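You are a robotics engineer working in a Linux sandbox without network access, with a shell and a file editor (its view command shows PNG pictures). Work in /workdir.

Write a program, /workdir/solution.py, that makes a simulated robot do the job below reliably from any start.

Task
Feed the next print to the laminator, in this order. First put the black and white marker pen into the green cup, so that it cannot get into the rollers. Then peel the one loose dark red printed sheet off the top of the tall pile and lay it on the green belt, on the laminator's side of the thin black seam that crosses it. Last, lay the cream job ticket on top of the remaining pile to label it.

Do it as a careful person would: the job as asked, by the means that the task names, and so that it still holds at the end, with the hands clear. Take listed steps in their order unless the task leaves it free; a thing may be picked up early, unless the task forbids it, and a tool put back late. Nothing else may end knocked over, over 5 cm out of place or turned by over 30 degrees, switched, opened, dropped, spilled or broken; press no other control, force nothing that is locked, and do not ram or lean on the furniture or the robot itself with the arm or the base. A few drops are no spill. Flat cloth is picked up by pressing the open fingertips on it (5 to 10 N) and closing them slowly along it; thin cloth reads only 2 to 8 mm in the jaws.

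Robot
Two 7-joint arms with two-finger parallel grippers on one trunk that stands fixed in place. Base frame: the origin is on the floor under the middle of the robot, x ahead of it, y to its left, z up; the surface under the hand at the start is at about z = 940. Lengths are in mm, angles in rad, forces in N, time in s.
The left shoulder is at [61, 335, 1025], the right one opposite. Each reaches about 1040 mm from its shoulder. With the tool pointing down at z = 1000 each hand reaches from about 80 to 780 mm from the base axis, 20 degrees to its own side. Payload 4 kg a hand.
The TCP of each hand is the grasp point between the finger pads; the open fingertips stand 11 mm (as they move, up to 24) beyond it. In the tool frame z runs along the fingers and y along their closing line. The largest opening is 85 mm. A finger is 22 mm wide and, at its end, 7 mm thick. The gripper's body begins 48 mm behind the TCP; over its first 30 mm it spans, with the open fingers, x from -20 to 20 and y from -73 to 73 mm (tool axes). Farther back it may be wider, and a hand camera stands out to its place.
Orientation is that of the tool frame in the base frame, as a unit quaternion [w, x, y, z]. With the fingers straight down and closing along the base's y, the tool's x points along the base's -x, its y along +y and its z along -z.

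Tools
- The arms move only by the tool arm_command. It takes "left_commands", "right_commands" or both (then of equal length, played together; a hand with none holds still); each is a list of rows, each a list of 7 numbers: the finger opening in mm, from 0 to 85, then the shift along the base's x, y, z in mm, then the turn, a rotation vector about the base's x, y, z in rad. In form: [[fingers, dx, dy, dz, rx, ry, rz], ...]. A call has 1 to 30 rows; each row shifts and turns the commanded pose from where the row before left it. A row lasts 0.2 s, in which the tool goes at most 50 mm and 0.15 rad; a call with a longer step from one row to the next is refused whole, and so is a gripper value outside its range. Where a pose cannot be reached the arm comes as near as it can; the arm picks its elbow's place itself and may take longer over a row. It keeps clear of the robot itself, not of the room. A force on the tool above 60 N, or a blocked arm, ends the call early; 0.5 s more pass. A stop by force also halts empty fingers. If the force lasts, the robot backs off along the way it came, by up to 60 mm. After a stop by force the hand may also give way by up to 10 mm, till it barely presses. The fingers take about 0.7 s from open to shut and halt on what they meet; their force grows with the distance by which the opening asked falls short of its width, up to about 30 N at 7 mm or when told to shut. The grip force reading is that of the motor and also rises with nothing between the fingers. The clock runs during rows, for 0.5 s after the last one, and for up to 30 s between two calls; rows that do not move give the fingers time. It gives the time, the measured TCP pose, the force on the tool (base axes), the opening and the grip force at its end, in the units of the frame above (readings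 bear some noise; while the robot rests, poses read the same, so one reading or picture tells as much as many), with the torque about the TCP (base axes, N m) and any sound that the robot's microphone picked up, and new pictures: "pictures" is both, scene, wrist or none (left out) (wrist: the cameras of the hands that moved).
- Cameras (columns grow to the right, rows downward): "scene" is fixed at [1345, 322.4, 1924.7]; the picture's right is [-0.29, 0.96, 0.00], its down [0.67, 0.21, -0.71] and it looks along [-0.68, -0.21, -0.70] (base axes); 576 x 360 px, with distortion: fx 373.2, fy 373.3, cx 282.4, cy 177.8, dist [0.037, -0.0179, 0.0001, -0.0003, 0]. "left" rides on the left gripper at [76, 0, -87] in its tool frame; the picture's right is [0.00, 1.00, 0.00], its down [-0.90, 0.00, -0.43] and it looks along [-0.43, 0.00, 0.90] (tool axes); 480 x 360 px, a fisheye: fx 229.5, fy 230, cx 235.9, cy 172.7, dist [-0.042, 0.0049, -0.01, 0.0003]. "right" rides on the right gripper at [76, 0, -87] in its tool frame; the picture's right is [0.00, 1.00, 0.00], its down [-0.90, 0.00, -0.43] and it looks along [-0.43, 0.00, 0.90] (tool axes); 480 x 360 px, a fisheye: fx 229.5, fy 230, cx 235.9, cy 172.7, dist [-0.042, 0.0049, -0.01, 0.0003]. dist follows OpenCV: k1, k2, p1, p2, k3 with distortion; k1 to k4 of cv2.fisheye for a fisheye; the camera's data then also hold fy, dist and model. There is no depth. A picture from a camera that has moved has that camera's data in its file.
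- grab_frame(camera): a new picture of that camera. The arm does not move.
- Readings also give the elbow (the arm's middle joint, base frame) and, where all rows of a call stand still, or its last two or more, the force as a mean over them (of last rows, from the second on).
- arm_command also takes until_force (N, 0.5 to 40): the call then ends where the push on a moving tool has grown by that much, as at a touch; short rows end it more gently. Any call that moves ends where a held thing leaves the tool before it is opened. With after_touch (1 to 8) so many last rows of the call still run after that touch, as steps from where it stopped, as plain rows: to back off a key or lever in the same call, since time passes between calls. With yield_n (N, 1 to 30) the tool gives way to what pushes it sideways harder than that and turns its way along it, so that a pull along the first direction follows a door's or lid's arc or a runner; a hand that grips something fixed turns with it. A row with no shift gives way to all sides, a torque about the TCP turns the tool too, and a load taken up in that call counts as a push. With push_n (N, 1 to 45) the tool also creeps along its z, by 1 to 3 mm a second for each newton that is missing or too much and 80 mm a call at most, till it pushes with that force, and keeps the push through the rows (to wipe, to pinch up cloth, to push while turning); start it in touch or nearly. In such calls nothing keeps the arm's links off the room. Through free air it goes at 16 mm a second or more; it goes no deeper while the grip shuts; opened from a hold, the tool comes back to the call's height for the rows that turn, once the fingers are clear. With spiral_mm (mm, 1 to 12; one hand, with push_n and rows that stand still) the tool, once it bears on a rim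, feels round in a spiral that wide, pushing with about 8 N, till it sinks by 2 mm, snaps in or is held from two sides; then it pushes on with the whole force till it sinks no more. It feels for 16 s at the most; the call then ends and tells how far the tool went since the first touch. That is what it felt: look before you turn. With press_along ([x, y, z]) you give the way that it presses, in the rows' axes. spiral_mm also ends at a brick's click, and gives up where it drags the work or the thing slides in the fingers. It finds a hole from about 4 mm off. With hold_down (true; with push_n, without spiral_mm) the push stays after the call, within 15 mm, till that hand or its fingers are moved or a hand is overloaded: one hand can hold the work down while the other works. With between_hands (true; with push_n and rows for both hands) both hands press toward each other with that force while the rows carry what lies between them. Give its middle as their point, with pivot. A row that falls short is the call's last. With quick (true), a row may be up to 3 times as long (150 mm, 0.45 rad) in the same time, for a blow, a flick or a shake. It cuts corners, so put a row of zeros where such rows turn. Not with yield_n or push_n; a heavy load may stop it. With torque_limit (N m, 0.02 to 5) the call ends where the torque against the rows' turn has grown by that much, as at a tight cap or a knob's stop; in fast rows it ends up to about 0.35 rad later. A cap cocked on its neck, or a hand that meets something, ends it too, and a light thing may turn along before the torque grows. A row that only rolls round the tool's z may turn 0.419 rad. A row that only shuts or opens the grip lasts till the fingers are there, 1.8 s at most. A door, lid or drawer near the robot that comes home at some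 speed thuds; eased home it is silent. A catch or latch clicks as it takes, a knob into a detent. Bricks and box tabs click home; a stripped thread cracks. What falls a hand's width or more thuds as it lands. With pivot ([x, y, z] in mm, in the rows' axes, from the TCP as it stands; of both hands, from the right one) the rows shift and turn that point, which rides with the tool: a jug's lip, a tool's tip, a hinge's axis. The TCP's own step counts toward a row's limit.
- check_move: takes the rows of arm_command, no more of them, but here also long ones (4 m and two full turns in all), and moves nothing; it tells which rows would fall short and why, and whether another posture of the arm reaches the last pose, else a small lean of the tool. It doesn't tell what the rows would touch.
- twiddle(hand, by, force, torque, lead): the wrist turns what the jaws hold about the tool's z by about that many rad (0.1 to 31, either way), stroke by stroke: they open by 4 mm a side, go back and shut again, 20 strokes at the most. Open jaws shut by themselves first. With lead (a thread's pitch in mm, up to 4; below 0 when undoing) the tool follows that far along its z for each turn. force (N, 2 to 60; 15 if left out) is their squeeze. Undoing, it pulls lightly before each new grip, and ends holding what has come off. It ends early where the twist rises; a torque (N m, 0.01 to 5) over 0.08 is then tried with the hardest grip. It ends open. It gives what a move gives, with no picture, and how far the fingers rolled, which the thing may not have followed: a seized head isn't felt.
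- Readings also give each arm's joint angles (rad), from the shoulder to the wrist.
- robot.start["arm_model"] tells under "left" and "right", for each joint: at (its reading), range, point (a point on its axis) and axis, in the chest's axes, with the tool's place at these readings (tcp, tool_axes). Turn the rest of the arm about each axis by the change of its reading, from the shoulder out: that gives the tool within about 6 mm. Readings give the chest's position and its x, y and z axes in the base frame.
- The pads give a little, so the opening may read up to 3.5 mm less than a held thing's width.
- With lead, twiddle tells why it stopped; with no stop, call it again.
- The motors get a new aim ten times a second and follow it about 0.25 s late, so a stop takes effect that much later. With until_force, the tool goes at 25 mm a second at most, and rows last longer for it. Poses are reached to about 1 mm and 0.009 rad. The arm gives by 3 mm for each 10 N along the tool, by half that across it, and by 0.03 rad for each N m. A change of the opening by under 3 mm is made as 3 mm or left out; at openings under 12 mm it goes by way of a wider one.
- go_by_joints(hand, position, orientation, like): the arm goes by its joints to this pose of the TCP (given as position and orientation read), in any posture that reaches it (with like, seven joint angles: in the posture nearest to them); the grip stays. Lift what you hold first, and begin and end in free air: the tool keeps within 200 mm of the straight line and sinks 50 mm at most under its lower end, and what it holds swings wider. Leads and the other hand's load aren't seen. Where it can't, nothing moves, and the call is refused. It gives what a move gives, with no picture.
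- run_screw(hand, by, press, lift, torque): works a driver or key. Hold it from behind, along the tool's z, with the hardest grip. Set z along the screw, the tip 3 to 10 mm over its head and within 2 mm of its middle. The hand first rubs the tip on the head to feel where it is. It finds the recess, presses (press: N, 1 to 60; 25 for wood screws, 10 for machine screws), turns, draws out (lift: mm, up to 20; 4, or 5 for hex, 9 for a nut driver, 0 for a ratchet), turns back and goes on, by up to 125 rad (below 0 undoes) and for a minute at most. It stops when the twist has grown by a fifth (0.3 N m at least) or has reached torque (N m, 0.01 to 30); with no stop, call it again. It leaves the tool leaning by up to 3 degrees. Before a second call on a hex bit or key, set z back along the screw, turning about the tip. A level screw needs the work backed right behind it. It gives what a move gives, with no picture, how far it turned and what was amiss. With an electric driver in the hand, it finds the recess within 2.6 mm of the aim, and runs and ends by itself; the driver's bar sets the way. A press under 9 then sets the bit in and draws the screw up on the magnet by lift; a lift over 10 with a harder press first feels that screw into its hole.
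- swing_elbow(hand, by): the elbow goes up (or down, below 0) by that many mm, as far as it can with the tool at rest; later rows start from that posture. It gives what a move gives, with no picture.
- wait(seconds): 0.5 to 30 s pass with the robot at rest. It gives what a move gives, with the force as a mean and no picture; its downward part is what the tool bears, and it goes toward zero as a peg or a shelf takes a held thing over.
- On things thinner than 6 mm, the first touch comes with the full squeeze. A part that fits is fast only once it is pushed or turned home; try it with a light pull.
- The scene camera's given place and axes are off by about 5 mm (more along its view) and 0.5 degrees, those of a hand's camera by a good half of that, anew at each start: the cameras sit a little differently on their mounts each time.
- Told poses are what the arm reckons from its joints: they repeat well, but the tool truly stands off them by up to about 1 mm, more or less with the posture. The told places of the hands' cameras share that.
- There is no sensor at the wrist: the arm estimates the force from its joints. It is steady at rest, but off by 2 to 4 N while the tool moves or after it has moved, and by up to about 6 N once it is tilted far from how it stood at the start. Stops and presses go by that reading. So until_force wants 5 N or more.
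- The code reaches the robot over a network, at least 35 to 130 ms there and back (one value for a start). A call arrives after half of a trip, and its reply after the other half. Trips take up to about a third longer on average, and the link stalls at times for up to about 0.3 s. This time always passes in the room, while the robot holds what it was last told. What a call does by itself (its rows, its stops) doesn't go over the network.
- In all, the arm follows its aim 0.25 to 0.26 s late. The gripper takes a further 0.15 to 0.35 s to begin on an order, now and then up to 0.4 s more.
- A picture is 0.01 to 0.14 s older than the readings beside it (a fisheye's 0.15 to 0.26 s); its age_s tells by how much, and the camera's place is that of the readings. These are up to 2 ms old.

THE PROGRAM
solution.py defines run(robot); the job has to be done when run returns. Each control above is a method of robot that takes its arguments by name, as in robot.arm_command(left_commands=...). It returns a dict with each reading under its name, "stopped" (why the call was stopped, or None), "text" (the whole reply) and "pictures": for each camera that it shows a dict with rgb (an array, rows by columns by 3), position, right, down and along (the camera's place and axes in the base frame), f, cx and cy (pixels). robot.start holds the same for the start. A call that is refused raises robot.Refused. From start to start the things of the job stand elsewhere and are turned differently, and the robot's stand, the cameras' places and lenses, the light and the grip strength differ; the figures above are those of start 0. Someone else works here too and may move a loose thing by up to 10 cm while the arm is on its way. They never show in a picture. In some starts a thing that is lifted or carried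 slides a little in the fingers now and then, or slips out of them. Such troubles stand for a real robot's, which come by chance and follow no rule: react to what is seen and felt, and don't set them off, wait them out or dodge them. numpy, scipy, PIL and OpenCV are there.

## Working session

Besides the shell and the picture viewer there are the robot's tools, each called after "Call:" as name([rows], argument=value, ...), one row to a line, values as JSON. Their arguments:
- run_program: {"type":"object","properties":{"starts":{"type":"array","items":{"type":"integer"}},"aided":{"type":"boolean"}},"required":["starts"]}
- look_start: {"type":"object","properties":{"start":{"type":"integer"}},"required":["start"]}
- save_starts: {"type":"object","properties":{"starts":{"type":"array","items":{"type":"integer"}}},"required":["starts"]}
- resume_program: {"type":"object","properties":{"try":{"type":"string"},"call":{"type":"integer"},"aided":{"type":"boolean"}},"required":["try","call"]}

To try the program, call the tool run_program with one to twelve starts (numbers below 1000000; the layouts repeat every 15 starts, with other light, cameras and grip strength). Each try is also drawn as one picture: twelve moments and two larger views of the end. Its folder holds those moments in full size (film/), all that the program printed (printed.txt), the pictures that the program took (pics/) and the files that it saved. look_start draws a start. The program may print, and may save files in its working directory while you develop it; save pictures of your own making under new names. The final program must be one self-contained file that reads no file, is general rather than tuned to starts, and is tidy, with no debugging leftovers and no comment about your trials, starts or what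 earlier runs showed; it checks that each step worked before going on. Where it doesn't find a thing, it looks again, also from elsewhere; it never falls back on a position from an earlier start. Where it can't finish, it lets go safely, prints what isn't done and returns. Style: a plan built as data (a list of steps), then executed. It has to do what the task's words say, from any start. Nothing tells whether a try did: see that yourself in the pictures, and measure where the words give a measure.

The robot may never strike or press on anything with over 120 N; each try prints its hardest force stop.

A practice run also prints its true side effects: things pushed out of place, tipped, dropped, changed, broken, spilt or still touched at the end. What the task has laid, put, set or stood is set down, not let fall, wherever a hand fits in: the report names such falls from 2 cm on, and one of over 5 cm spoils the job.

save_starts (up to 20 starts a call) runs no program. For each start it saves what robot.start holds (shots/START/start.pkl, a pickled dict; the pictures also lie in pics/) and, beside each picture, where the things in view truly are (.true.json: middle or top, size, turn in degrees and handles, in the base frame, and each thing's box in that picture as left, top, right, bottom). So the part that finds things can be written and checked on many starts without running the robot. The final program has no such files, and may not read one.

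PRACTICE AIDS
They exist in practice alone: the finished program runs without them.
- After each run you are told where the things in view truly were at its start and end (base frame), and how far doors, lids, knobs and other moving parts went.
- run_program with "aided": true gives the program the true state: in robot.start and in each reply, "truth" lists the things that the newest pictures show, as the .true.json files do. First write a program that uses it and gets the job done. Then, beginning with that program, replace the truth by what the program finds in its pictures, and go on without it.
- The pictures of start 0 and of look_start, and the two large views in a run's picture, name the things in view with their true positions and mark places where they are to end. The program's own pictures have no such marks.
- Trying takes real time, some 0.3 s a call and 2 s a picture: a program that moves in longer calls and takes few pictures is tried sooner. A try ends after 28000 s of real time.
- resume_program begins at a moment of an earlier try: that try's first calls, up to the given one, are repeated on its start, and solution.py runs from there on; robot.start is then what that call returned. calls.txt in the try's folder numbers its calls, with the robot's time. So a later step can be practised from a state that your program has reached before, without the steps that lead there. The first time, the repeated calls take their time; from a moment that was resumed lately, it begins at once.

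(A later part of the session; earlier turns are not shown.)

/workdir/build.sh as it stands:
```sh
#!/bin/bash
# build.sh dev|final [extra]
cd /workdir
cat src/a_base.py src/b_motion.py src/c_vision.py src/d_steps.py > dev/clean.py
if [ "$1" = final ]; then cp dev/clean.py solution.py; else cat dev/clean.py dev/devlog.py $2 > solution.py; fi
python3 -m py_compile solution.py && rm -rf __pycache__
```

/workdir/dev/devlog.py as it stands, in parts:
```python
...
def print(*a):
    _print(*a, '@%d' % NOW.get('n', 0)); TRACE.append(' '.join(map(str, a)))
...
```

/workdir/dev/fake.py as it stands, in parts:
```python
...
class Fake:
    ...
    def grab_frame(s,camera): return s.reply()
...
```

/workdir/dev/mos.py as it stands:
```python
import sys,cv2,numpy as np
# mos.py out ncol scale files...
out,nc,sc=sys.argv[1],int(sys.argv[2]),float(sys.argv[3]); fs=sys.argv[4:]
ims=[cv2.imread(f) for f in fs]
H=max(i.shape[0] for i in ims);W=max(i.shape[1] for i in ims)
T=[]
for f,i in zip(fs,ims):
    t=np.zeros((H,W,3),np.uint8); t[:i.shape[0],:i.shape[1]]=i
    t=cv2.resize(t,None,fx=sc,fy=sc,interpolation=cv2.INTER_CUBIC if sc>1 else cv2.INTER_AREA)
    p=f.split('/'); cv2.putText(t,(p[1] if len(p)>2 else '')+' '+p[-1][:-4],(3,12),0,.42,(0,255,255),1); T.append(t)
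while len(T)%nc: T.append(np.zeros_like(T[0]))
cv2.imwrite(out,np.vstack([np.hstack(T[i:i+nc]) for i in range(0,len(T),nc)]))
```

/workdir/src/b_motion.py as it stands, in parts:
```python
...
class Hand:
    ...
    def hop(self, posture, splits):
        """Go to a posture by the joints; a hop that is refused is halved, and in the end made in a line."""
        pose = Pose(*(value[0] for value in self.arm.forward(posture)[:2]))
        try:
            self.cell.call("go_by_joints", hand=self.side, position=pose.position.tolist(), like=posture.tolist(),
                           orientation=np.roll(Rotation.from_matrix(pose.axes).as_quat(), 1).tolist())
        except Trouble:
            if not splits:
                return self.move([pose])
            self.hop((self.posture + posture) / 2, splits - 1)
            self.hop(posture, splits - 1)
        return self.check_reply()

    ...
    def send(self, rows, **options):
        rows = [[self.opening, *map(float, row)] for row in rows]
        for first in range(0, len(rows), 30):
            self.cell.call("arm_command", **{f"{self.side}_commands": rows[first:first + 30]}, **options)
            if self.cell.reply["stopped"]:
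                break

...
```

Call:
run_program(starts=[30,31,32,33,34,35,36,37])

```text
start 30: the program ran to its end; ended at 204 s after 89 calls; force stops 0; side effects: none; picture: runs/015_start30/film.png
truly, at the start (base frame, mm): marker pen middle [593.0, -3.0, 949.0], turned 15.0 degrees; green plastic cup middle [465.0, -203.0, 1015.0], turned 24.0 degrees; printed sheet middle [576.0, 448.0, 1161.0], its own corners [[321.0, 640.0, 1161.0], [311.0, 270.0, 1160.0], [831.0, 256.0, 1160.0], [841.0, 626.0, 1161.0]], 100% lying open; feed belt top [710.0, 59.0, 940.0], turned -90.0 degrees; job ticket middle [300.0, -230.0, 940.0], its own corners [[232.0, -170.0, 940.0], [221.0, -274.0, 940.0], [368.0, -290.0, 940.0], [379.0, -186.0, 940.0]], 100% lying open; top print stack top [576.0, 448.0, 1160.0], turned -90.0 degrees; bottle cap middle [495.0, -335.0, 1168.0], turned -90.0 degrees; water bottle middle [495.0, -335.0, 1056.0], turned -90.0 degrees; stack of printed sheets middle [606.0, 444.0, 1113.0], turned -90.0 degrees; stack of printed sheets middle [609.0, 443.0, 1081.0], turned -90.0 degrees; stack of printed sheets middle [578.0, 448.0, 1144.0], turned -91.0 degrees; waste paper pad middle [582.0, 382.0, 953.0], turned -90.0 degrees; stack of printed sheets middle [608.0, 444.0, 1049.0], turned -90.0 degrees; waste paper pad middle [572.0, 406.0, 966.0], turned -91.0 degrees; stack of printed sheets middle [606.0, 443.0, 1017.0], turned -90.0 degrees; stack of printed sheets middle [604.0, 444.0, 986.0], turned -90.0 degrees
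truly, at the end (base frame, mm): marker pen middle [473.0, -193.0, 1011.0], turned -133.0 degrees; green plastic cup middle [465.0, -203.0, 1015.0], turned 23.0 degrees; printed sheet middle [704.0, 58.0, 940.0], its own corners [[443.0, 241.0, 940.0], [445.0, -129.0, 940.0], [965.0, -126.0, 940.0], [963.0, 244.0, 940.0]], 100% lying open; feed belt top [710.0, 59.0, 940.0], turned -90.0 degrees; job ticket middle [554.0, 447.0, 1161.0], its own corners [[471.0, 410.0, 1160.0], [562.0, 357.0, 1160.0], [636.0, 485.0, 1161.0], [546.0, 538.0, 1161.0]], 100% lying open; top print stack top [576.0, 448.0, 1160.0], turned -90.0 degrees; bottle cap middle [495.0, -335.0, 1168.0], turned -90.0 degrees; stack of printed sheets middle [578.0, 448.0, 1144.0], turned -91.0 degrees; water bottle middle [495.0, -335.0, 1056.0], turned -90.0 degrees; stack of printed sheets middle [606.0, 444.0, 1113.0], turned -90.0 degrees; emergency stop middle [282.0, 549.0, 969.0], slid to 0.0 (shut 0.0, open 7.0); stack of printed sheets middle [609.0, 443.0, 1081.0], turned -90.0 degrees; paper slip middle [259.0, 388.0, 940.0], its own corners [[254.0, 408.0, 940.0], [254.0, 368.0, 940.0], [265.0, 368.0, 940.0], [265.0, 408.0, 940.0]], 100% lying open
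truly, parts that move: emergency stop slides from 0 (shut) to 7 (open) mm: 0 at the start, 0 to 0 on the way, 0 at the end; conveyor belt slides from -3 (shut) to 3 (open) mm: 0 at the start, 0 to 0 on the way, 0 at the end; spray bottle trigger turns from 0 (shut) to 20 (open) degrees: -0 at the start, -0 to -0 on the way, -0 at the end; roller guard turns from 0 (shut) to 110 (open) degrees: -0 at the start, -0 to -0 on the way, -0 at the end; pressure lever turns from 0 (shut) to 55 (open) degrees: -0 at the start, -0 to -0 on the way, -0 at the end
Done.

start 31: the program ran to its end; ended at 217 s after 95 calls; force stops 0; side effects: none; picture: runs/015_start31/film.png
truly, at the start (base frame, mm): marker pen middle [577.0, 152.0, 949.0], turned 27.0 degrees; green plastic cup middle [672.0, -366.0, 1015.0], turned 27.0 degrees; printed sheet middle [626.0, 448.0, 1161.0], its own corners [[371.0, 640.0, 1161.0], [361.0, 270.0, 1160.0], [881.0, 256.0, 1160.0], [891.0, 626.0, 1161.0]], 100% lying open; feed belt top [760.0, 59.0, 940.0], turned -90.0 degrees; job ticket middle [350.0, -230.0, 940.0], its own corners [[282.0, -170.0, 940.0], [271.0, -274.0, 940.0], [418.0, -290.0, 940.0], [429.0, -186.0, 940.0]], 100% lying open; top print stack top [626.0, 448.0, 1160.0], turned -90.0 degrees; bottle cap middle [545.0, -335.0, 1168.0], turned -90.0 degrees; water bottle middle [545.0, -335.0, 1056.0], turned -90.0 degrees; stack of printed sheets middle [656.0, 444.0, 1113.0], turned -90.0 degrees; stack of printed sheets middle [628.0, 448.0, 1144.0], turned -91.0 degrees; stack of printed sheets middle [659.0, 443.0, 1081.0], turned -90.0 degrees; waste paper pad middle [632.0, 382.0, 953.0], turned -90.0 degrees; stack of printed sheets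 middle [658.0, 444.0, 1049.0], turned -90.0 degrees; waste paper pad middle [622.0, 406.0, 966.0], turned -91.0 degrees; stack of printed sheets middle [656.0, 443.0, 1017.0], turned -90.0 degrees; stack of printed sheets middle [654.0, 444.0, 986.0], turned -90.0 degrees
truly, at the end (base frame, mm): marker pen middle [681.0, -358.0, 1011.0], turned -158.0 degrees; green plastic cup middle [672.0, -366.0, 1015.0], turned 27.0 degrees; printed sheet middle [759.0, 52.0, 940.0], its own corners [[499.0, 237.0, 940.0], [499.0, -133.0, 940.0], [1019.0, -133.0, 940.0], [1019.0, 237.0, 940.0]], 100% lying open; feed belt top [760.0, 59.0, 940.0], turned -90.0 degrees; job ticket middle [604.0, 447.0, 1164.0], its own corners [[520.0, 415.0, 1163.0], [607.0, 357.0, 1162.0], [686.0, 477.0, 1179.0], [600.0, 536.0, 1178.0]], 100% lying open; top print stack top [626.0, 448.0, 1160.0], turned -90.0 degrees; bottle cap middle [545.0, -335.0, 1168.0], turned -90.0 degrees; stack of printed sheets middle [628.0, 448.0, 1144.0], turned -91.0 degrees; water bottle middle [545.0, -335.0, 1056.0], turned -90.0 degrees; emergency stop middle [332.0, 549.0, 969.0], slid to 0.0 (shut 0.0, open 7.0); paper slip middle [309.0, 388.0, 940.0], its own corners [[304.0, 408.0, 940.0], [304.0, 368.0, 940.0], [315.0, 368.0, 940.0], [315.0, 408.0, 940.0]], 100% lying open; stack of printed sheets middle [656.0, 444.0, 1113.0], turned -90.0 degrees
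truly, parts that move: emergency stop slides from 0 (shut) to 7 (open) mm: 0 at the start, 0 to 0 on the way, 0 at the end; spray bottle trigger turns from 0 (shut) to 20 (open) degrees: -0 at the start, -0 to -0 on the way, -0 at the end; main switch turns from 0 (shut) to 90 (open) degrees: 90 at the start, 90 to 90 on the way, 90 at the end; heater switch turns from 0 (shut) to 90 (open) degrees: 90 at the start, 90 to 90 on the way, 90 at the end; pressure lever turns from 0 (shut) to 55 (open) degrees: -0 at the start, -0 to -0 on the way, -0 at the end; conveyor belt slides from -3 (shut) to 3 (open) mm: 0 at the start, 0 to 0 on the way, 0 at the end; roller guard turns from 0 (shut) to 110 (open) degrees: -0 at the start, -0 to -0 on the way, -0 at the end; right pressure nut turns from 0 (shut) to 60 (open) degrees: 60 at the start, 60 to 60 on the way, 60 at the end
Done.

start 32: the program ran to its end; ended at 220 s after 106 calls; force stops 0; side effects: none; picture: runs/015_start32/film.png
truly, at the start (base frame, mm): marker pen middle [668.0, 98.0, 949.0], turned -61.0 degrees; green plastic cup middle [528.0, -189.0, 1015.0], turned -85.0 degrees; printed sheet middle [576.0, 448.0, 1161.0], its own corners [[321.0, 640.0, 1161.0], [311.0, 270.0, 1160.0], [831.0, 256.0, 1160.0], [841.0, 626.0, 1161.0]], 100% lying open; feed belt top [710.0, 59.0, 940.0], turned -90.0 degrees; job ticket middle [300.0, -230.0, 940.0], its own corners [[232.0, -170.0, 940.0], [221.0, -274.0, 940.0], [368.0, -290.0, 940.0], [379.0, -186.0, 940.0]], 100% lying open; top print stack top [576.0, 448.0, 1160.0], turned -90.0 degrees; bottle cap middle [495.0, -335.0, 1168.0], turned -90.0 degrees; water bottle middle [495.0, -335.0, 1056.0], turned -90.0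 degrees; stack of printed sheets middle [606.0, 444.0, 1113.0], turned -90.0 degrees; stack of printed sheets middle [609.0, 443.0, 1081.0], turned -90.0 degrees; stack of printed sheets middle [578.0, 448.0, 1144.0], turned -91.0 degrees; waste paper pad middle [582.0, 382.0, 953.0], turned -90.0 degrees; stack of printed sheets middle [608.0, 444.0, 1049.0], turned -90.0 degrees; waste paper pad middle [572.0, 406.0, 966.0], turned -91.0 degrees; stack of printed sheets middle [606.0, 443.0, 1017.0], turned -90.0 degrees; stack of printed sheets middle [604.0, 444.0, 986.0], turned -90.0 degrees
truly, at the end (base frame, mm): marker pen middle [538.0, -188.0, 1011.0], turned 21.0 degrees; green plastic cup middle [528.0, -189.0, 1015.0], turned -85.0 degrees; printed sheet middle [712.0, 56.0, 940.0], its own corners [[450.0, 238.0, 940.0], [455.0, -132.0, 940.0], [975.0, -126.0, 940.0], [970.0, 244.0, 940.0]], 100% lying open; feed belt top [710.0, 59.0, 940.0], turned -90.0 degrees; job ticket middle [554.0, 447.0, 1161.0], its own corners [[470.0, 413.0, 1160.0], [558.0, 356.0, 1160.0], [638.0, 481.0, 1161.0], [550.0, 538.0, 1161.0]], 100% lying open; top print stack top [576.0, 448.0, 1160.0], turned -90.0 degrees; bottle cap middle [495.0, -335.0, 1168.0], turned -90.0 degrees; stack of printed sheets middle [578.0, 448.0, 1144.0], turned -91.0 degrees; water bottle middle [495.0, -335.0, 1056.0], turned -90.0 degrees; stack of printed sheets middle [606.0, 444.0, 1113.0], turned -90.0 degrees; emergency stop middle [282.0, 549.0, 969.0], slid to 0.0 (shut 0.0, open 7.0); stack of printed sheets middle [609.0, 443.0, 1081.0], turned -90.0 degrees; paper slip middle [259.0, 388.0, 940.0], its own corners [[254.0, 408.0, 940.0], [254.0, 368.0, 940.0], [265.0,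 368.0, 940.0], [265.0, 408.0, 940.0]], 100% lying open
truly, parts that move: emergency stop slides from 0 (shut) to 7 (open) mm: 0 at the start, 0 to 0 on the way, 0 at the end; conveyor belt slides from -3 (shut) to 3 (open) mm: 0 at the start, 0 to 0 on the way, 0 at the end; spray bottle trigger turns from 0 (shut) to 20 (open) degrees: -0 at the start, -0 to -0 on the way, -0 at the end; pressure lever turns from 0 (shut) to 55 (open) degrees: -0 at the start, -0 to -0 on the way, -0 at the end; roller guard turns from 0 (shut) to 110 (open) degrees: -0 at the start, -0 to -0 on the way, -0 at the end
Done.

start 33: the program ran to its end; ended at 215 s after 114 calls; force stops 0; side effects: none; picture: runs/015_start33/film.png
truly, at the start (base frame, mm): marker pen middle [666.0, 119.0, 949.0], turned -75.0 degrees; green plastic cup middle [526.0, -236.0, 1015.0], turned -113.0 degrees; printed sheet middle [576.0, 398.0, 1161.0], its own corners [[321.0, 590.0, 1161.0], [311.0, 220.0, 1160.0], [831.0, 206.0, 1160.0], [841.0, 576.0, 1161.0]], 100% lying open; feed belt top [710.0, 9.0, 940.0], turned -90.0 degrees; job ticket middle [300.0, -280.0, 940.0], its own corners [[232.0, -220.0, 940.0], [221.0, -324.0, 940.0], [368.0, -340.0, 940.0], [379.0, -236.0, 940.0]], 100% lying open; top print stack top [576.0, 398.0, 1160.0], turned -90.0 degrees; bottle cap middle [495.0, -385.0, 1168.0], turned -90.0 degrees; water bottle middle [495.0, -385.0, 1056.0], turned -90.0 degrees; emergency stop middle [282.0, 499.0, 969.0], slid to 0.0 (shut 0.0, open 7.0); speed knob middle [286.0, 566.0, 950.0], turned to 0.0 degrees (shut -135.0, open 135.0); green start button middle [343.0, 566.0, 955.0], slid to -0.0 (shut 0.0, open 5.0); red stop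 button middle [343.0, 509.0, 955.0], slid to -0.0 (shut 0.0, open 5.0); paper slip middle [259.0, 338.0, 940.0], its own corners [[254.0, 358.0, 940.0], [254.0, 318.0, 940.0], [265.0, 318.0, 940.0], [265.0, 358.0, 940.0]], 100% lying open; stack of printed sheets middle [578.0, 398.0, 1144.0], turned -91.0 degrees; flattened black plastic bag middle [522.0, -600.0, 943.0], its own corners [[407.0, -517.0, 940.0], [437.0, -710.0, 948.0], [638.0, -683.0, 940.0], [608.0, -490.0, 948.0]], 97% lying open; stack of printed sheets middle [606.0, 394.0, 1113.0], turned -90.0 degrees
truly, at the end (base frame, mm): marker pen middle [539.0, -234.0, 1012.0], turned 4.0 degrees; green plastic cup middle [526.0, -236.0, 1015.0], turned -113.0 degrees; printed sheet middle [710.0, 8.0, 940.0], its own corners [[449.0, 193.0, 940.0], [450.0, -177.0, 940.0], [970.0, -176.0, 940.0], [969.0, 194.0, 940.0]], 100% lying open; feed belt top [710.0, 9.0, 940.0], turned -90.0 degrees; job ticket middle [555.0, 398.0, 1161.0], its own corners [[472.0, 362.0, 1160.0], [561.0, 307.0, 1160.0], [639.0, 433.0, 1161.0], [549.0, 488.0, 1161.0]], 100% lying open; top print stack top [576.0, 398.0, 1160.0], turned -90.0 degrees; bottle cap middle [495.0, -385.0, 1168.0], turned -90.0 degrees; stack of printed sheets middle [578.0, 398.0, 1144.0], turned -91.0 degrees; water bottle middle [495.0, -385.0, 1056.0], turned -90.0 degrees; stack of printed sheets middle [606.0, 394.0, 1113.0], turned -90.0 degrees; emergency stop middle [282.0, 499.0, 969.0], slid to 0.0 (shut 0.0, open 7.0); stack of printed sheets middle [609.0, 393.0, 1081.0], turned -90.0 degrees; green start button middle [343.0, 566.0, 955.0], slid to -0.0 (shut 0.0, open 5.0); speed knob middle [286.0, 566.0, 950.0], turned to 0.0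 degrees (shut -135.0, open 135.0)
truly, parts that move: emergency stop slides from 0 (shut) to 7 (open) mm: 0 at the start, 0 to 0 on the way, 0 at the end; speed knob turns from -135 (shut) to 135 (open) degrees: 0 at the start, 0 to 0 on the way, 0 at the end; green start button slides from 0 (shut) to 5 (open) mm: -0 at the start, -0 to -0 on the way, -0 at the end; red stop button slides from 0 (shut) to 5 (open) mm: -0 at the start, -0 to -0 on the way, -0 at the end; spray bottle trigger turns from 0 (shut) to 20 (open) degrees: -0 at the start, -0 to -0 on the way, -0 at the end; conveyor belt slides from -3 (shut) to 3 (open) mm: 0 at the start, 0 to 0 on the way, -0 at the end; roller guard turns from 0 (shut) to 110 (open) degrees: -0 at the start, -0 to -0 on the way, -0 at the end; pressure lever turns from 0 (shut) to 55 (open) degrees: -0 at the start, -0 to -0 on the way, -0 at the end
Done.

start 34: the program ran to its end; ended at 234 s after 95 calls; force stops 0; side effects: none; picture: runs/015_start34/film.png
truly, at the start (base frame, mm): marker pen middle [655.0, 110.0, 949.0], turned -4.0 degrees; green plastic cup middle [452.0, -219.0, 1015.0], turned 156.0 degrees; printed sheet middle [576.0, 448.0, 1161.0], its own corners [[321.0, 640.0, 1161.0], [311.0, 270.0, 1160.0], [831.0, 256.0, 1160.0], [841.0, 626.0, 1161.0]], 100% lying open; feed belt top [710.0, 59.0, 940.0], turned -90.0 degrees; job ticket middle [300.0, -230.0, 940.0], its own corners [[232.0, -170.0, 940.0], [221.0, -274.0, 940.0], [368.0, -290.0, 940.0], [379.0, -186.0, 940.0]], 100% lying open; top print stack top [576.0, 448.0, 1160.0], turned -90.0 degrees; bottle cap middle [495.0, -335.0, 1168.0], turned -90.0 degrees; water bottle middle [495.0,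 -335.0, 1056.0], turned -90.0 degrees; stack of printed sheets middle [606.0, 444.0, 1113.0], turned -90.0 degrees; stack of printed sheets middle [609.0, 443.0, 1081.0], turned -90.0 degrees; stack of printed sheets middle [578.0, 448.0, 1144.0], turned -91.0 degrees; waste paper pad middle [582.0, 382.0, 953.0], turned -90.0 degrees; stack of printed sheets middle [608.0, 444.0, 1049.0], turned -90.0 degrees; waste paper pad middle [572.0, 406.0, 966.0], turned -91.0 degrees; stack of printed sheets middle [606.0, 443.0, 1017.0], turned -90.0 degrees; stack of printed sheets middle [604.0, 444.0, 986.0], turned -90.0 degrees
truly, at the end (base frame, mm): marker pen middle [465.0, -217.0, 1011.0], turned 171.0 degrees; green plastic cup middle [452.0, -219.0, 1015.0], turned 156.0 degrees; printed sheet middle [714.0, 60.0, 940.0], its own corners [[452.0, 243.0, 940.0], [455.0, -127.0, 940.0], [975.0, -122.0, 940.0], [972.0, 248.0, 940.0]], 100% lying open; feed belt top [710.0, 59.0, 940.0], turned -90.0 degrees; job ticket middle [556.0, 446.0, 1161.0], its own corners [[471.0, 414.0, 1160.0], [558.0, 356.0, 1160.0], [641.0, 479.0, 1161.0], [554.0, 537.0, 1161.0]], 100% lying open; top print stack top [576.0, 448.0, 1160.0], turned -90.0 degrees; bottle cap middle [495.0, -335.0, 1168.0], turned -90.0 degrees; stack of printed sheets middle [578.0, 448.0, 1144.0], turned -91.0 degrees; water bottle middle [495.0, -335.0, 1056.0], turned -90.0 degrees; stack of printed sheets middle [606.0, 444.0, 1113.0], turned -90.0 degrees; emergency stop middle [282.0, 549.0, 969.0], slid to 0.0 (shut 0.0, open 7.0); stack of printed sheets middle [609.0, 443.0, 1081.0], turned -90.0 degrees; paper slip middle [259.0, 388.0, 940.0], its own corners [[254.0, 408.0, 940.0],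 [254.0, 368.0, 940.0], [265.0, 368.0, 940.0], [265.0, 408.0, 940.0]], 100% lying open
truly, parts that move: emergency stop slides from 0 (shut) to 7 (open) mm: 0 at the start, 0 to 0 on the way, 0 at the end; conveyor belt slides from -3 (shut) to 3 (open) mm: 0 at the start, 0 to 0 on the way, -0 at the end; spray bottle trigger turns from 0 (shut) to 20 (open) degrees: -0 at the start, -0 to -0 on the way, -0 at the end; roller guard turns from 0 (shut) to 110 (open) degrees: -0 at the start, -0 to -0 on the way, -0 at the end; pressure lever turns from 0 (shut) to 55 (open) degrees: -0 at the start, -0 to -0 on the way, -0 at the end
Done.

start 35: the program ran to its end; ended at 215 s after 91 calls; force stops 0; side effects: none; picture: runs/015_start35/film.png
truly, at the start (base frame, mm): marker pen middle [590.0, -32.0, 949.0], turned 139.0 degrees; green plastic cup middle [633.0, -354.0, 1015.0], turned -129.0 degrees; printed sheet middle [576.0, 448.0, 1161.0], its own corners [[321.0, 640.0, 1161.0], [311.0, 270.0, 1160.0], [831.0, 256.0, 1160.0], [841.0, 626.0, 1161.0]], 100% lying open; feed belt top [710.0, 59.0, 940.0], turned -90.0 degrees; job ticket middle [300.0, -230.0, 940.0], its own corners [[232.0, -170.0, 940.0], [221.0, -274.0, 940.0], [368.0, -290.0, 940.0], [379.0, -186.0, 940.0]], 100% lying open; top print stack top [576.0, 448.0, 1160.0], turned -90.0 degrees; bottle cap middle [495.0, -335.0, 1168.0], turned -90.0 degrees; water bottle middle [495.0, -335.0, 1056.0], turned -90.0 degrees; stack of printed sheets middle [606.0, 444.0, 1113.0], turned -90.0 degrees; stack of printed sheets middle [609.0, 443.0, 1081.0], turned -90.0 degrees; stack of printed sheets middle [578.0, 448.0, 1144.0], turned -91.0 degrees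; waste paper pad middle [582.0, 382.0, 953.0], turned -90.0 degrees; stack of printed sheets middle [608.0, 444.0, 1049.0], turned -90.0 degrees; waste paper pad middle [572.0, 406.0, 966.0], turned -91.0 degrees; stack of printed sheets middle [606.0, 443.0, 1017.0], turned -90.0 degrees; stack of printed sheets middle [604.0, 444.0, 986.0], turned -90.0 degrees
truly, at the end (base frame, mm): marker pen middle [645.0, -349.0, 1011.0], turned 25.0 degrees; green plastic cup middle [633.0, -354.0, 1015.0], turned -129.0 degrees; printed sheet middle [706.0, 60.0, 940.0], its own corners [[445.0, 243.0, 940.0], [448.0, -127.0, 940.0], [968.0, -123.0, 940.0], [965.0, 247.0, 940.0]], 100% lying open; feed belt top [710.0, 59.0, 940.0], turned -90.0 degrees; job ticket middle [558.0, 449.0, 1161.0], its own corners [[473.0, 417.0, 1160.0], [560.0, 359.0, 1160.0], [642.0, 482.0, 1161.0], [555.0, 540.0, 1161.0]], 100% lying open; top print stack top [576.0, 448.0, 1160.0], turned -90.0 degrees; bottle cap middle [495.0, -335.0, 1168.0], turned -90.0 degrees; stack of printed sheets middle [578.0, 448.0, 1144.0], turned -91.0 degrees; water bottle middle [495.0, -335.0, 1056.0], turned -90.0 degrees; stack of printed sheets middle [606.0, 444.0, 1113.0], turned -90.0 degrees; emergency stop middle [282.0, 549.0, 969.0], slid to 0.0 (shut 0.0, open 7.0); stack of printed sheets middle [609.0, 443.0, 1081.0], turned -90.0 degrees; paper slip middle [259.0, 388.0, 940.0], its own corners [[254.0, 408.0, 940.0], [254.0, 368.0, 940.0], [265.0, 368.0, 940.0], [265.0, 408.0, 940.0]], 100% lying open
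truly, parts that move: emergency stop slides from 0 (shut) to 7 (open) mm: 0 at the start, 0 to 0 on the way, 0 at the end; conveyor belt slides from -3 (shut) to 3 (open) mm: -0 at the start, -0 to -0 on the way, 0 at the end; spray bottle trigger turns from 0 (shut) to 20 (open) degrees: -0 at the start, -0 to -0 on the way, -0 at the end; main switch turns from 0 (shut) to 90 (open) degrees: 90 at the start, 90 to 90 on the way, 90 at the end; heater switch turns from 0 (shut) to 90 (open) degrees: 90 at the start, 90 to 90 on the way, 90 at the end; roller heat dial turns from -55 (shut) to 55 (open) degrees: 0 at the start, 0 to 0 on the way, 0 at the end; pressure lever turns from 0 (shut) to 55 (open) degrees: -0 at the start, -0 to -0 on the way, -0 at the end; roller guard turns from 0 (shut) to 110 (open) degrees: -0 at the start, -0 to -0 on the way, -0 at the end
Done.

start 36: the program ran to its end; ended at 357 s after 171 calls; force stops 0; side effects: none; picture: runs/015_start36/film.png
truly, at the start (base frame, mm): marker pen middle [704.0, 0.0, 949.0], turned 175.0 degrees; green plastic cup middle [599.0, -245.0, 1015.0], turned -20.0 degrees; printed sheet middle [576.0, 448.0, 1161.0], its own corners [[321.0, 640.0, 1161.0], [311.0, 270.0, 1160.0], [831.0, 256.0, 1160.0], [841.0, 626.0, 1161.0]], 100% lying open; feed belt top [710.0, 59.0, 940.0], turned -90.0 degrees; job ticket middle [300.0, -230.0, 940.0], its own corners [[232.0, -170.0, 940.0], [221.0, -274.0, 940.0], [368.0, -290.0, 940.0], [379.0, -186.0, 940.0]], 100% lying open; top print stack top [576.0, 448.0, 1160.0], turned -90.0 degrees; bottle cap middle [495.0, -335.0, 1168.0], turned -90.0 degrees; water bottle middle [495.0, -335.0, 1056.0], turned -90.0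 degrees; stack of printed sheets middle [606.0, 444.0, 1113.0], turned -90.0 degrees; stack of printed sheets middle [609.0, 443.0, 1081.0], turned -90.0 degrees; stack of printed sheets middle [578.0, 448.0, 1144.0], turned -91.0 degrees; waste paper pad middle [582.0, 382.0, 953.0], turned -90.0 degrees; stack of printed sheets middle [608.0, 444.0, 1049.0], turned -90.0 degrees; waste paper pad middle [572.0, 406.0, 966.0], turned -91.0 degrees; stack of printed sheets middle [606.0, 443.0, 1017.0], turned -90.0 degrees; stack of printed sheets middle [604.0, 444.0, 986.0], turned -90.0 degrees
truly, at the end (base frame, mm): marker pen middle [589.0, -245.0, 1011.0], turned -8.0 degrees; green plastic cup middle [599.0, -245.0, 1015.0], turned -20.0 degrees; printed sheet middle [701.0, 62.0, 940.0], its own corners [[440.0, 245.0, 940.0], [442.0, -125.0, 940.0], [962.0, -122.0, 940.0], [960.0, 248.0, 940.0]], 100% lying open; feed belt top [710.0, 59.0, 940.0], turned -90.0 degrees; job ticket middle [554.0, 447.0, 1161.0], its own corners [[473.0, 407.0, 1160.0], [565.0, 357.0, 1160.0], [636.0, 487.0, 1161.0], [543.0, 537.0, 1161.0]], 100% lying open; top print stack top [576.0, 448.0, 1160.0], turned -90.0 degrees; bottle cap middle [495.0, -335.0, 1168.0], turned -90.0 degrees; stack of printed sheets middle [578.0, 448.0, 1144.0], turned -91.0 degrees; water bottle middle [495.0, -335.0, 1056.0], turned -90.0 degrees; stack of printed sheets middle [606.0, 444.0, 1113.0], turned -90.0 degrees; emergency stop middle [282.0, 549.0, 969.0], slid to 0.0 (shut 0.0, open 7.0); stack of printed sheets middle [609.0, 443.0, 1081.0], turned -90.0 degrees; paper slip middle [259.0, 388.0, 940.0], its own corners [[254.0, 408.0, 940.0], [254.0, 368.0, 940.0], [265.0,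 368.0, 940.0], [265.0, 408.0, 940.0]], 100% lying open
truly, parts that move: emergency stop slides from 0 (shut) to 7 (open) mm: 0 at the start, 0 to 0 on the way, 0 at the end; spray bottle trigger turns from 0 (shut) to 20 (open) degrees: -0 at the start, -0 to -0 on the way, -0 at the end; conveyor belt slides from -3 (shut) to 3 (open) mm: -0 at the start, -0 to -0 on the way, 0 at the end; main switch turns from 0 (shut) to 90 (open) degrees: 90 at the start, 90 to 90 on the way, 90 at the end; pressure lever turns from 0 (shut) to 55 (open) degrees: -0 at the start, -0 to -0 on the way, -0 at the end; right pressure nut turns from 0 (shut) to 60 (open) degrees: 60 at the start, 60 to 60 on the way, 60 at the end; roller guard turns from 0 (shut) to 110 (open) degrees: -0 at the start, -0 to -0 on the way, -0 at the end
While trying to put the marker pen into the cup: stopped (right hand): the held thing left the tool; the commanded pose is now the measured one
While trying to put the marker pen into the cup: stopped in row 5 (right hand): the held thing left the tool; the commanded pose is now the measured one
While trying to put the marker pen into the cup: stopped in row 4 (right hand): the held thing left the tool; the commanded pose is now the measured one
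While trying to put the marker pen into the cup: stopped (right hand): the held thing left the tool; the commanded pose is now the measured one
Done.

start 37: the program ran to its end; ended at 323 s after 139 calls; force stops 0; side effects: none; picture: runs/015_start37/film.png
truly, at the start (base frame, mm): marker pen middle [665.0, 141.0, 949.0], turned 137.0 degrees; green plastic cup middle [609.0, -324.0, 1015.0], turned 56.0 degrees; printed sheet middle [576.0, 448.0, 1161.0], its own corners [[321.0, 640.0, 1161.0], [311.0, 270.0, 1160.0], [831.0, 256.0, 1160.0], [841.0, 626.0, 1161.0]], 100% lying open; feed belt top [710.0, 59.0, 940.0], turned -90.0 degrees; job ticket middle [300.0, -230.0, 940.0], its own corners [[232.0, -170.0, 940.0], [221.0, -274.0, 940.0], [368.0, -290.0, 940.0], [379.0, -186.0, 940.0]], 100% lying open; top print stack top [576.0, 448.0, 1160.0], turned -90.0 degrees; bottle cap middle [495.0, -335.0, 1168.0], turned -90.0 degrees; water bottle middle [495.0, -335.0, 1056.0], turned -90.0 degrees; stack of printed sheets middle [606.0, 444.0, 1113.0], turned -90.0 degrees; stack of printed sheets middle [609.0, 443.0, 1081.0], turned -90.0 degrees; stack of printed sheets middle [578.0, 448.0, 1144.0], turned -91.0 degrees; waste paper pad middle [582.0, 382.0, 953.0], turned -90.0 degrees; stack of printed sheets middle [608.0, 444.0, 1049.0], turned -90.0 degrees; waste paper pad middle [572.0, 406.0, 966.0], turned -91.0 degrees; stack of printed sheets middle [606.0, 443.0, 1017.0], turned -90.0 degrees; stack of printed sheets middle [604.0, 444.0, 986.0], turned -90.0 degrees
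truly, at the end (base frame, mm): marker pen middle [614.0, -338.0, 1011.0], turned 110.0 degrees; green plastic cup middle [609.0, -324.0, 1015.0], turned 55.0 degrees; printed sheet middle [707.0, 57.0, 940.0], its own corners [[444.0, 238.0, 940.0], [450.0, -132.0, 940.0], [970.0, -124.0, 940.0], [964.0, 246.0, 940.0]], 100% lying open; feed belt top [710.0, 59.0, 940.0], turned -90.0 degrees; job ticket middle [556.0, 448.0, 1161.0], its own corners [[472.0, 413.0, 1160.0], [561.0, 358.0, 1160.0], [640.0, 483.0, 1161.0], [551.0, 539.0, 1161.0]], 100% lying open; top print stack top [576.0, 448.0, 1160.0], turned -90.0 degrees; bottle cap middle [495.0, -335.0, 1168.0], turned -90.0 degrees; stack of printed sheets middle [578.0, 448.0, 1144.0], turned -91.0 degrees; water bottle middle [495.0, -335.0, 1056.0], turned -90.0 degrees; stack of printed sheets middle [606.0, 444.0, 1113.0], turned -90.0 degrees; emergency stop middle [282.0, 549.0, 969.0], slid to 0.0 (shut 0.0, open 7.0); stack of printed sheets middle [609.0, 443.0, 1081.0], turned -90.0 degrees; paper slip middle [259.0, 388.0, 940.0], its own corners [[254.0, 408.0, 940.0], [254.0, 368.0, 940.0], [265.0, 368.0, 940.0], [265.0, 408.0, 940.0]], 100% lying open
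truly, parts that move: emergency stop slides from 0 (shut) to 7 (open) mm: 0 at the start, 0 to 0 on the way, 0 at the end; conveyor belt slides from -3 (shut) to 3 (open) mm: -0 at the start, -0 to -0 on the way, 0 at the end; spray bottle trigger turns from 0 (shut) to 20 (open) degrees: -0 at the start, -0 to -0 on the way, -0 at the end; main switch turns from 0 (shut) to 90 (open) degrees: 90 at the start, 90 to 90 on the way, 90 at the end; heater switch turns from 0 (shut) to 90 (open) degrees: 90 at the start, 90 to 90 on the way, 90 at the end; pressure lever turns from 0 (shut) to 55 (open) degrees: -0 at the start, -0 to -0 on the way, -0 at the end; roller guard turns from 0 (shut) to 110 (open) degrees: -0 at the start, -0 to -0 on the way, -0 at the end
While trying to put the marker pen into the cup: stopped in row 3 (right hand): the held thing left the tool; the commanded pose is now the measured one
While trying to put the marker pen into the cup: stopped in row 4 (right hand): the held thing left the tool; the commanded pose is now the measured one
While trying to put the marker pen into the cup: stopped in row 5 (right hand): the held thing left the tool; the commanded pose is now the measured one
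Done.
```

```bash
cd /workdir && ls runs/015_start31/pics/*.png | tail -8; tail -32 runs/015_start31/calls.txt | tr '\n' ';' | sed 's/arm_command/a/g; s/go_by_joints/g/g'; python3 dev/mos.py dev/o.png 3 0.9 $(ls runs/015_start31/pics/*.png | tail -6)
```

```text
runs/015_start31/pics/061_left.png
runs/015_start31/pics/080_right.png
runs/015_start31/pics/084_right.png
runs/015_start31/pics/088_right.png
runs/015_start31/pics/096_right.png
runs/015_start31/pics/111_left.png
runs/015_start31/pics/114_left.png
runs/015_start31/pics/122_left.png
63 147.7 s a;64 150.7 s a;65 151.5 s a;66 153.0 s a;67 154.6 s a;68 161.1 s a;69 162.7 s a;70 163.6 s a;71 164.8 s a;72 165.6 s a;73 167.6 s a;74 171.1 s g;75 174.1 s a;76 175.9 s a;77 178.4 s a;78 185.0 s a;79 186.8 s a;80 188.8 s a;81 190.6 s a;82 193.0 s a;83 197.4 s a;84 198.2 s a;85 200.4 s a;86 203.3 s a;87 204.1 s a;88 205.7 s a;89 207.4 s a;90 211.2 s a;91 212.6 s a;92 213.8 s a;93 216.6 s a;94 217.4 s a;
```

View /workdir/dev/o.png

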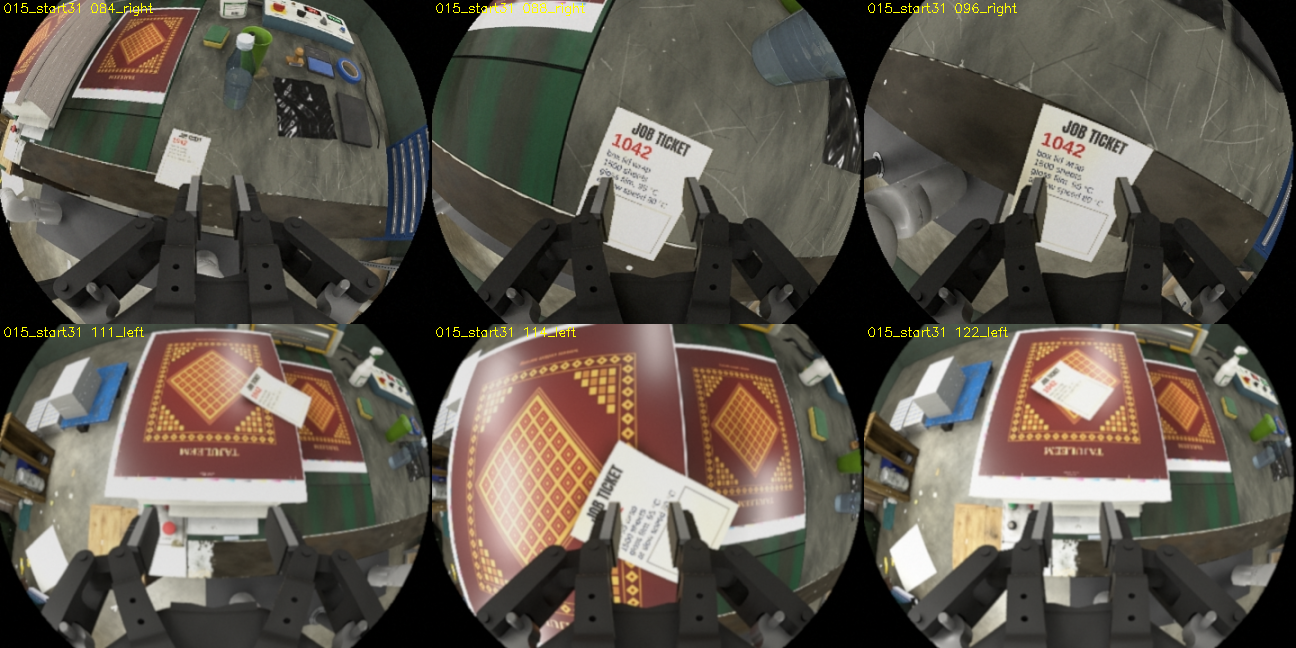

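```bash
cd /workdir && python3 - <<'E'
import cv2,numpy as np
T=[]
for f,(x,y) in (('111_left',(303,80)),('114_left',(255,195)),('122_left',(235,75))):
    im=cv2.imread(f'runs/015_start31/pics/{f}.png'); r=110 if '114' in f else 60
    T.append(cv2.resize(im[y-r:y+r,x-r:x+r],(400,400),interpolation=cv2.INTER_CUBIC))
cv2.imwrite('dev/o.png',np.hstack(T))
E
grep -h -A14 "^centre_ticket" runs/014_start*/trace.txt | grep "push_n\|truth job\|until" | sed -E 's/ q=\[[^]]*\]//; s/\[.stopped.*//; s/ +/ /g' | cut -c1-120
```

```text
 #111 255.2 arm l p=[599.4, 307.1, 1186.7] F=[0.1, 4.2, -0.5] w=30.4 clr=52 {'until_force': 5} STOP 
 #112 259.0 arm l p=[605.4, 460.5, 1187.0] F=[1.2, -0.2, 6.3] w=30.4 clr=52 {'push_n': 6} 
 truth job ticket [605.0, 447.0, 1161.0] 1161.0 1.0
 #110 249.3 arm l p=[553.8, 305.8, 1185.6] F=[2.1, -0.6, 0.0] w=30.4 clr=58 {'until_force': 5} STOP 
 #111 253.2 arm l p=[563.6, 460.9, 1185.7] F=[1.8, -3.9, 7.2] w=30.4 clr=58 {'push_n': 6} 
 truth job ticket [556.0, 444.0, 1161.0] 1161.0 1.0
 #341 747.2 arm l p=[602.9, 262.5, 1187.0] F=[-0.1, 0.4, 2.0] w=30.4 clr=53 {'until_force': 5} STOP 
 #342 751.1 arm l p=[608.9, 416.1, 1186.9] F=[1.4, -0.2, 4.0] w=30.4 clr=53 {'push_n': 6} 
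 truth job ticket [607.0, 399.0, 1161.0] 1161.0 1.0
```

View /workdir/dev/o.png

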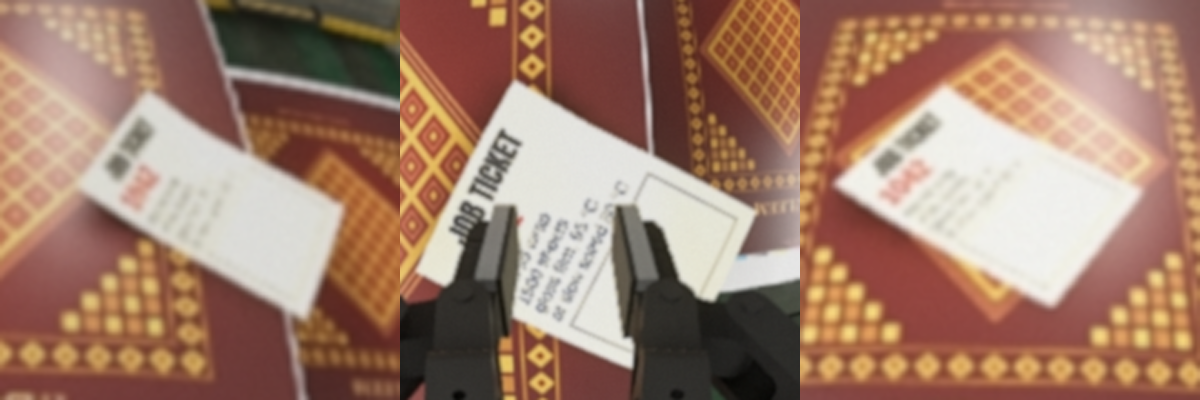

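```bash
cd /workdir && cp solution.py dev/final_015.py && cat > solution.py <<'E'
def run(robot):
    s=robot.start
    print(s['right_position'],s['right_wrist_force'],s['right_width'])
    r=robot.grab_frame(camera='right')
    print([t['own_corners'] for t in r['truth'] if t['name']=='job ticket'])
E
python3 - <<'E'
import cv2,numpy as np,glob
T=[]
for n in (31,30,34):
    f=sorted(glob.glob(f'/workdir/runs/015_start{n}/pics/*_right.png'))[-1]
    im=cv2.imread(f); T.append(cv2.resize(im[80:310,130:360],(420,420),interpolation=cv2.INTER_CUBIC))
cv2.imwrite('/workdir/dev/o.png',np.hstack(T))
E
```

```text
(no output)
```

Call:
resume_program(try="015_start31", call=71, aided=true)

```text
start 31: the program ran to its end; ended at 164 s after 1 calls; force stops 0; side effects: none; picture: runs/016_start31/film.png
truly, at the start (base frame, mm): marker pen middle [577.0, 152.0, 949.0], turned 27.0 degrees; green plastic cup middle [672.0, -366.0, 1015.0], turned 27.0 degrees; printed sheet middle [626.0, 448.0, 1161.0], its own corners [[371.0, 640.0, 1161.0], [361.0, 270.0, 1160.0], [881.0, 256.0, 1160.0], [891.0, 626.0, 1161.0]], 100% lying open; feed belt top [760.0, 59.0, 940.0], turned -90.0 degrees; job ticket middle [350.0, -230.0, 940.0], its own corners [[282.0, -170.0, 940.0], [271.0, -274.0, 940.0], [418.0, -290.0, 940.0], [429.0, -186.0, 940.0]], 100% lying open; top print stack top [626.0, 448.0, 1160.0], turned -90.0 degrees; bottle cap middle [545.0, -335.0, 1168.0], turned -90.0 degrees; water bottle middle [545.0, -335.0, 1056.0], turned -90.0 degrees; stack of printed sheets middle [656.0, 444.0, 1113.0], turned -90.0 degrees; stack of printed sheets middle [628.0, 448.0, 1144.0], turned -91.0 degrees; stack of printed sheets middle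 [659.0, 443.0, 1081.0], turned -90.0 degrees; waste paper pad middle [632.0, 382.0, 953.0], turned -90.0 degrees; stack of printed sheets middle [658.0, 444.0, 1049.0], turned -90.0 degrees; waste paper pad middle [622.0, 406.0, 966.0], turned -91.0 degrees; stack of printed sheets middle [656.0, 443.0, 1017.0], turned -90.0 degrees; stack of printed sheets middle [654.0, 444.0, 986.0], turned -90.0 degrees
truly, at the end (base frame, mm): marker pen middle [681.0, -358.0, 1011.0], turned -157.0 degrees; green plastic cup middle [672.0, -366.0, 1015.0], turned 27.0 degrees; printed sheet middle [760.0, 53.0, 940.0], its own corners [[501.0, 239.0, 940.0], [500.0, -131.0, 940.0], [1020.0, -133.0, 940.0], [1021.0, 237.0, 940.0]], 100% lying open; feed belt top [760.0, 59.0, 940.0], turned -90.0 degrees; job ticket middle [227.0, -565.0, 940.0], its own corners [[153.0, -512.0, 939.0], [152.0, -617.0, 939.0], [300.0, -619.0, 940.0], [301.0, -514.0, 940.0]], 100% lying open; top print stack top [626.0, 448.0, 1160.0], turned -90.0 degrees; flattened black plastic bag middle [572.0, -550.0, 943.0], its own corners [[457.0, -467.0, 940.0], [487.0, -660.0, 948.0], [688.0, -633.0, 940.0], [658.0, -440.0, 948.0]], 97% lying open; water bottle middle [545.0, -335.0, 1056.0], turned -90.0 degrees; black foam pad middle [575.0, -740.0, 951.0]; bottle cap middle [545.0, -335.0, 1168.0], turned -90.0 degrees; stack of printed sheets middle [628.0, 448.0, 1144.0], turned -91.0 degrees; stack of printed sheets middle [656.0, 444.0, 1113.0], turned -90.0 degrees
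truly, parts that move: conveyor belt slides from -3 (shut) to 3 (open) mm: -0 at the start, -0 to -0 on the way, 0 at the end; spray bottle trigger turns from 0 (shut) to 20 (open) degrees: -0 at the start, -0 to -0 on the way, -0 at the end; main switch turns from 0 (shut) to 90 (open) degrees: 90 at the start, 90 to 90 on the way, 90 at the end; heater switch turns from 0 (shut) to 90 (open) degrees: 90 at the start, 90 to 90 on the way, 90 at the end; pressure lever turns from 0 (shut) to 55 (open) degrees: -0 at the start, -0 to -0 on the way, -0 at the end; roller guard turns from 0 (shut) to 110 (open) degrees: -0 at the start, -0 to -0 on the way, -0 at the end; right pressure nut turns from 0 (shut) to 60 (open) degrees: 60 at the start, 60 to 60 on the way, 60 at the end; hot roller turns from 0 (shut) to 360 (open) degrees: 0 at the start, 0 to 0 on the way, 0 at the end
[251.7, -565.5, 1031.6] [0.1, 0.9, -0.8] 44.5
[[[153.0, -512.0, 939.0], [152.0, -617.0, 939.0], [300.0, -619.0, 940.0], [301.0, -514.0, 940.0]]]
```

```bash
cd /workdir && cp solution.py dev/probe.py && ./build.sh final && md5sum solution.py dev/final_015.py && ls runs/015_start31/film && sed -n 72,84p runs/015_start31/calls.txt | tr '\n' ';'
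```

```text
dc9490dbd4bf6b10081e9557bf0c8f4e  solution.py
dc9490dbd4bf6b10081e9557bf0c8f4e  dev/final_015.py
00_0s.png
01_22s.png
02_35s.png
03_56s.png
04_68s.png
05_85s.png
06_96s.png
07_114s.png
08_135s.png
09_161s.png
10_185s.png
11_217s.png
72 165.6 s arm_command;73 167.6 s arm_command;74 171.1 s go_by_joints;75 174.1 s arm_command;76 175.9 s arm_command;77 178.4 s arm_command;78 185.0 s arm_command;79 186.8 s arm_command;80 188.8 s arm_command;81 190.6 s arm_command;82 193.0 s arm_command;83 197.4 s arm_command;84 198.2 s arm_command;
```

View /workdir/dev/o.png

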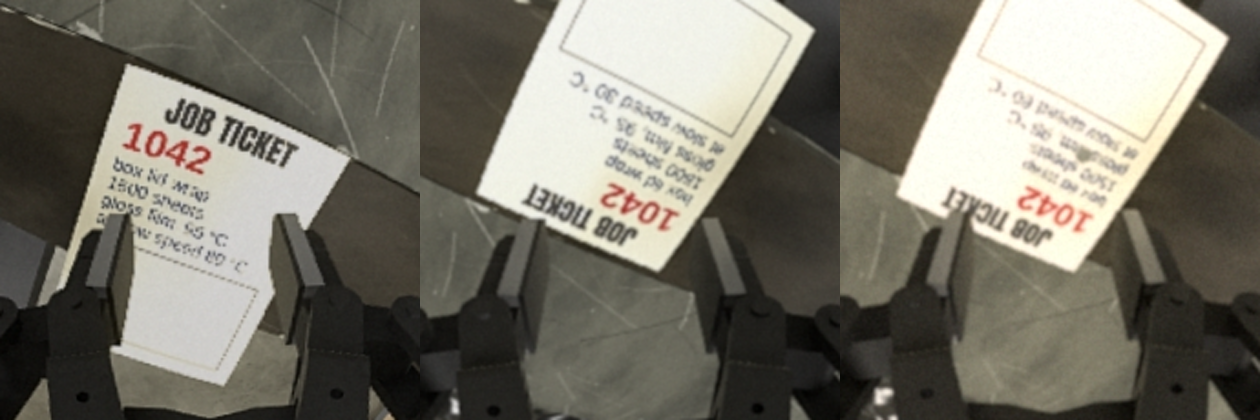

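```bash
cd /workdir && cp dev/probe.py solution.py
```

```text
(no output)
```

Call:
resume_program(try="015_start31", call=81, aided=true)

```text
start 31: the program ran to its end; ended at 190 s after 1 calls; force stops 0; side effects: none; picture: runs/017_start31/film.png
truly, at the start (base frame, mm): marker pen middle [577.0, 152.0, 949.0], turned 27.0 degrees; green plastic cup middle [672.0, -366.0, 1015.0], turned 27.0 degrees; printed sheet middle [626.0, 448.0, 1161.0], its own corners [[371.0, 640.0, 1161.0], [361.0, 270.0, 1160.0], [881.0, 256.0, 1160.0], [891.0, 626.0, 1161.0]], 100% lying open; feed belt top [760.0, 59.0, 940.0], turned -90.0 degrees; job ticket middle [350.0, -230.0, 940.0], its own corners [[282.0, -170.0, 940.0], [271.0, -274.0, 940.0], [418.0, -290.0, 940.0], [429.0, -186.0, 940.0]], 100% lying open; top print stack top [626.0, 448.0, 1160.0], turned -90.0 degrees; bottle cap middle [545.0, -335.0, 1168.0], turned -90.0 degrees; water bottle middle [545.0, -335.0, 1056.0], turned -90.0 degrees; stack of printed sheets middle [656.0, 444.0, 1113.0], turned -90.0 degrees; stack of printed sheets middle [628.0, 448.0, 1144.0], turned -91.0 degrees; stack of printed sheets middle [659.0, 443.0, 1081.0], turned -90.0 degrees; waste paper pad middle [632.0, 382.0, 953.0], turned -90.0 degrees; stack of printed sheets middle [658.0, 444.0, 1049.0], turned -90.0 degrees; waste paper pad middle [622.0, 406.0, 966.0], turned -91.0 degrees; stack of printed sheets middle [656.0, 443.0, 1017.0], turned -90.0 degrees; stack of printed sheets middle [654.0, 444.0, 986.0], turned -90.0 degrees
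truly, at the end (base frame, mm): marker pen middle [681.0, -358.0, 1011.0], turned -157.0 degrees; green plastic cup middle [672.0, -366.0, 1015.0], turned 27.0 degrees; printed sheet middle [760.0, 53.0, 940.0], its own corners [[501.0, 239.0, 940.0], [500.0, -131.0, 940.0], [1020.0, -133.0, 940.0], [1021.0, 237.0, 940.0]], 100% lying open; feed belt top [760.0, 59.0, 940.0], turned -90.0 degrees; job ticket middle [591.0, 296.0, 1160.0], its own corners [[507.0, 261.0, 1160.0], [596.0, 205.0, 1159.0], [675.0, 330.0, 1160.0], [586.0, 386.0, 1160.0]], 100% lying open; top print stack top [626.0, 448.0, 1160.0], turned -90.0 degrees; stack of printed sheets middle [628.0, 448.0, 1144.0], turned -91.0 degrees; stack of printed sheets middle [656.0, 444.0, 1113.0], turned -90.0 degrees; stack of printed sheets middle [659.0, 443.0, 1081.0], turned -90.0 degrees; stack of printed sheets middle [658.0, 444.0, 1049.0], turned -90.0 degrees; waste paper pad middle [632.0, 382.0, 953.0], turned -90.0 degrees; waste paper pad middle [622.0, 406.0, 966.0], turned -91.0 degrees; stack of printed sheets middle [656.0, 443.0, 1017.0], turned -90.0 degrees; waste paper pad middle [599.0, 408.0, 942.0], turned -91.0 degrees; stack of printed sheets middle [654.0, 444.0, 986.0], turned -90.0 degrees; paper slip middle [309.0, 388.0, 940.0], its own corners [[304.0, 408.0, 940.0], [304.0, 368.0, 940.0], [315.0, 368.0, 940.0], [315.0, 408.0, 940.0]], 100% lying open
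truly, parts that move: emergency stop slides from 0 (shut) to 7 (open) mm: 0 at the start, 0 to 0 on the way, 0 at the end
[570.1, 229.9, 1165.7] [2.5, 1.7, -0.8] 30.4
[[[507.0, 261.0, 1160.0], [596.0, 205.0, 1159.0], [675.0, 330.0, 1160.0], [586.0, 386.0, 1160.0]]]
```

```bash
cd /workdir && ./build.sh final && md5sum solution.py
```

```text
dc9490dbd4bf6b10081e9557bf0c8f4e  solution.py
```

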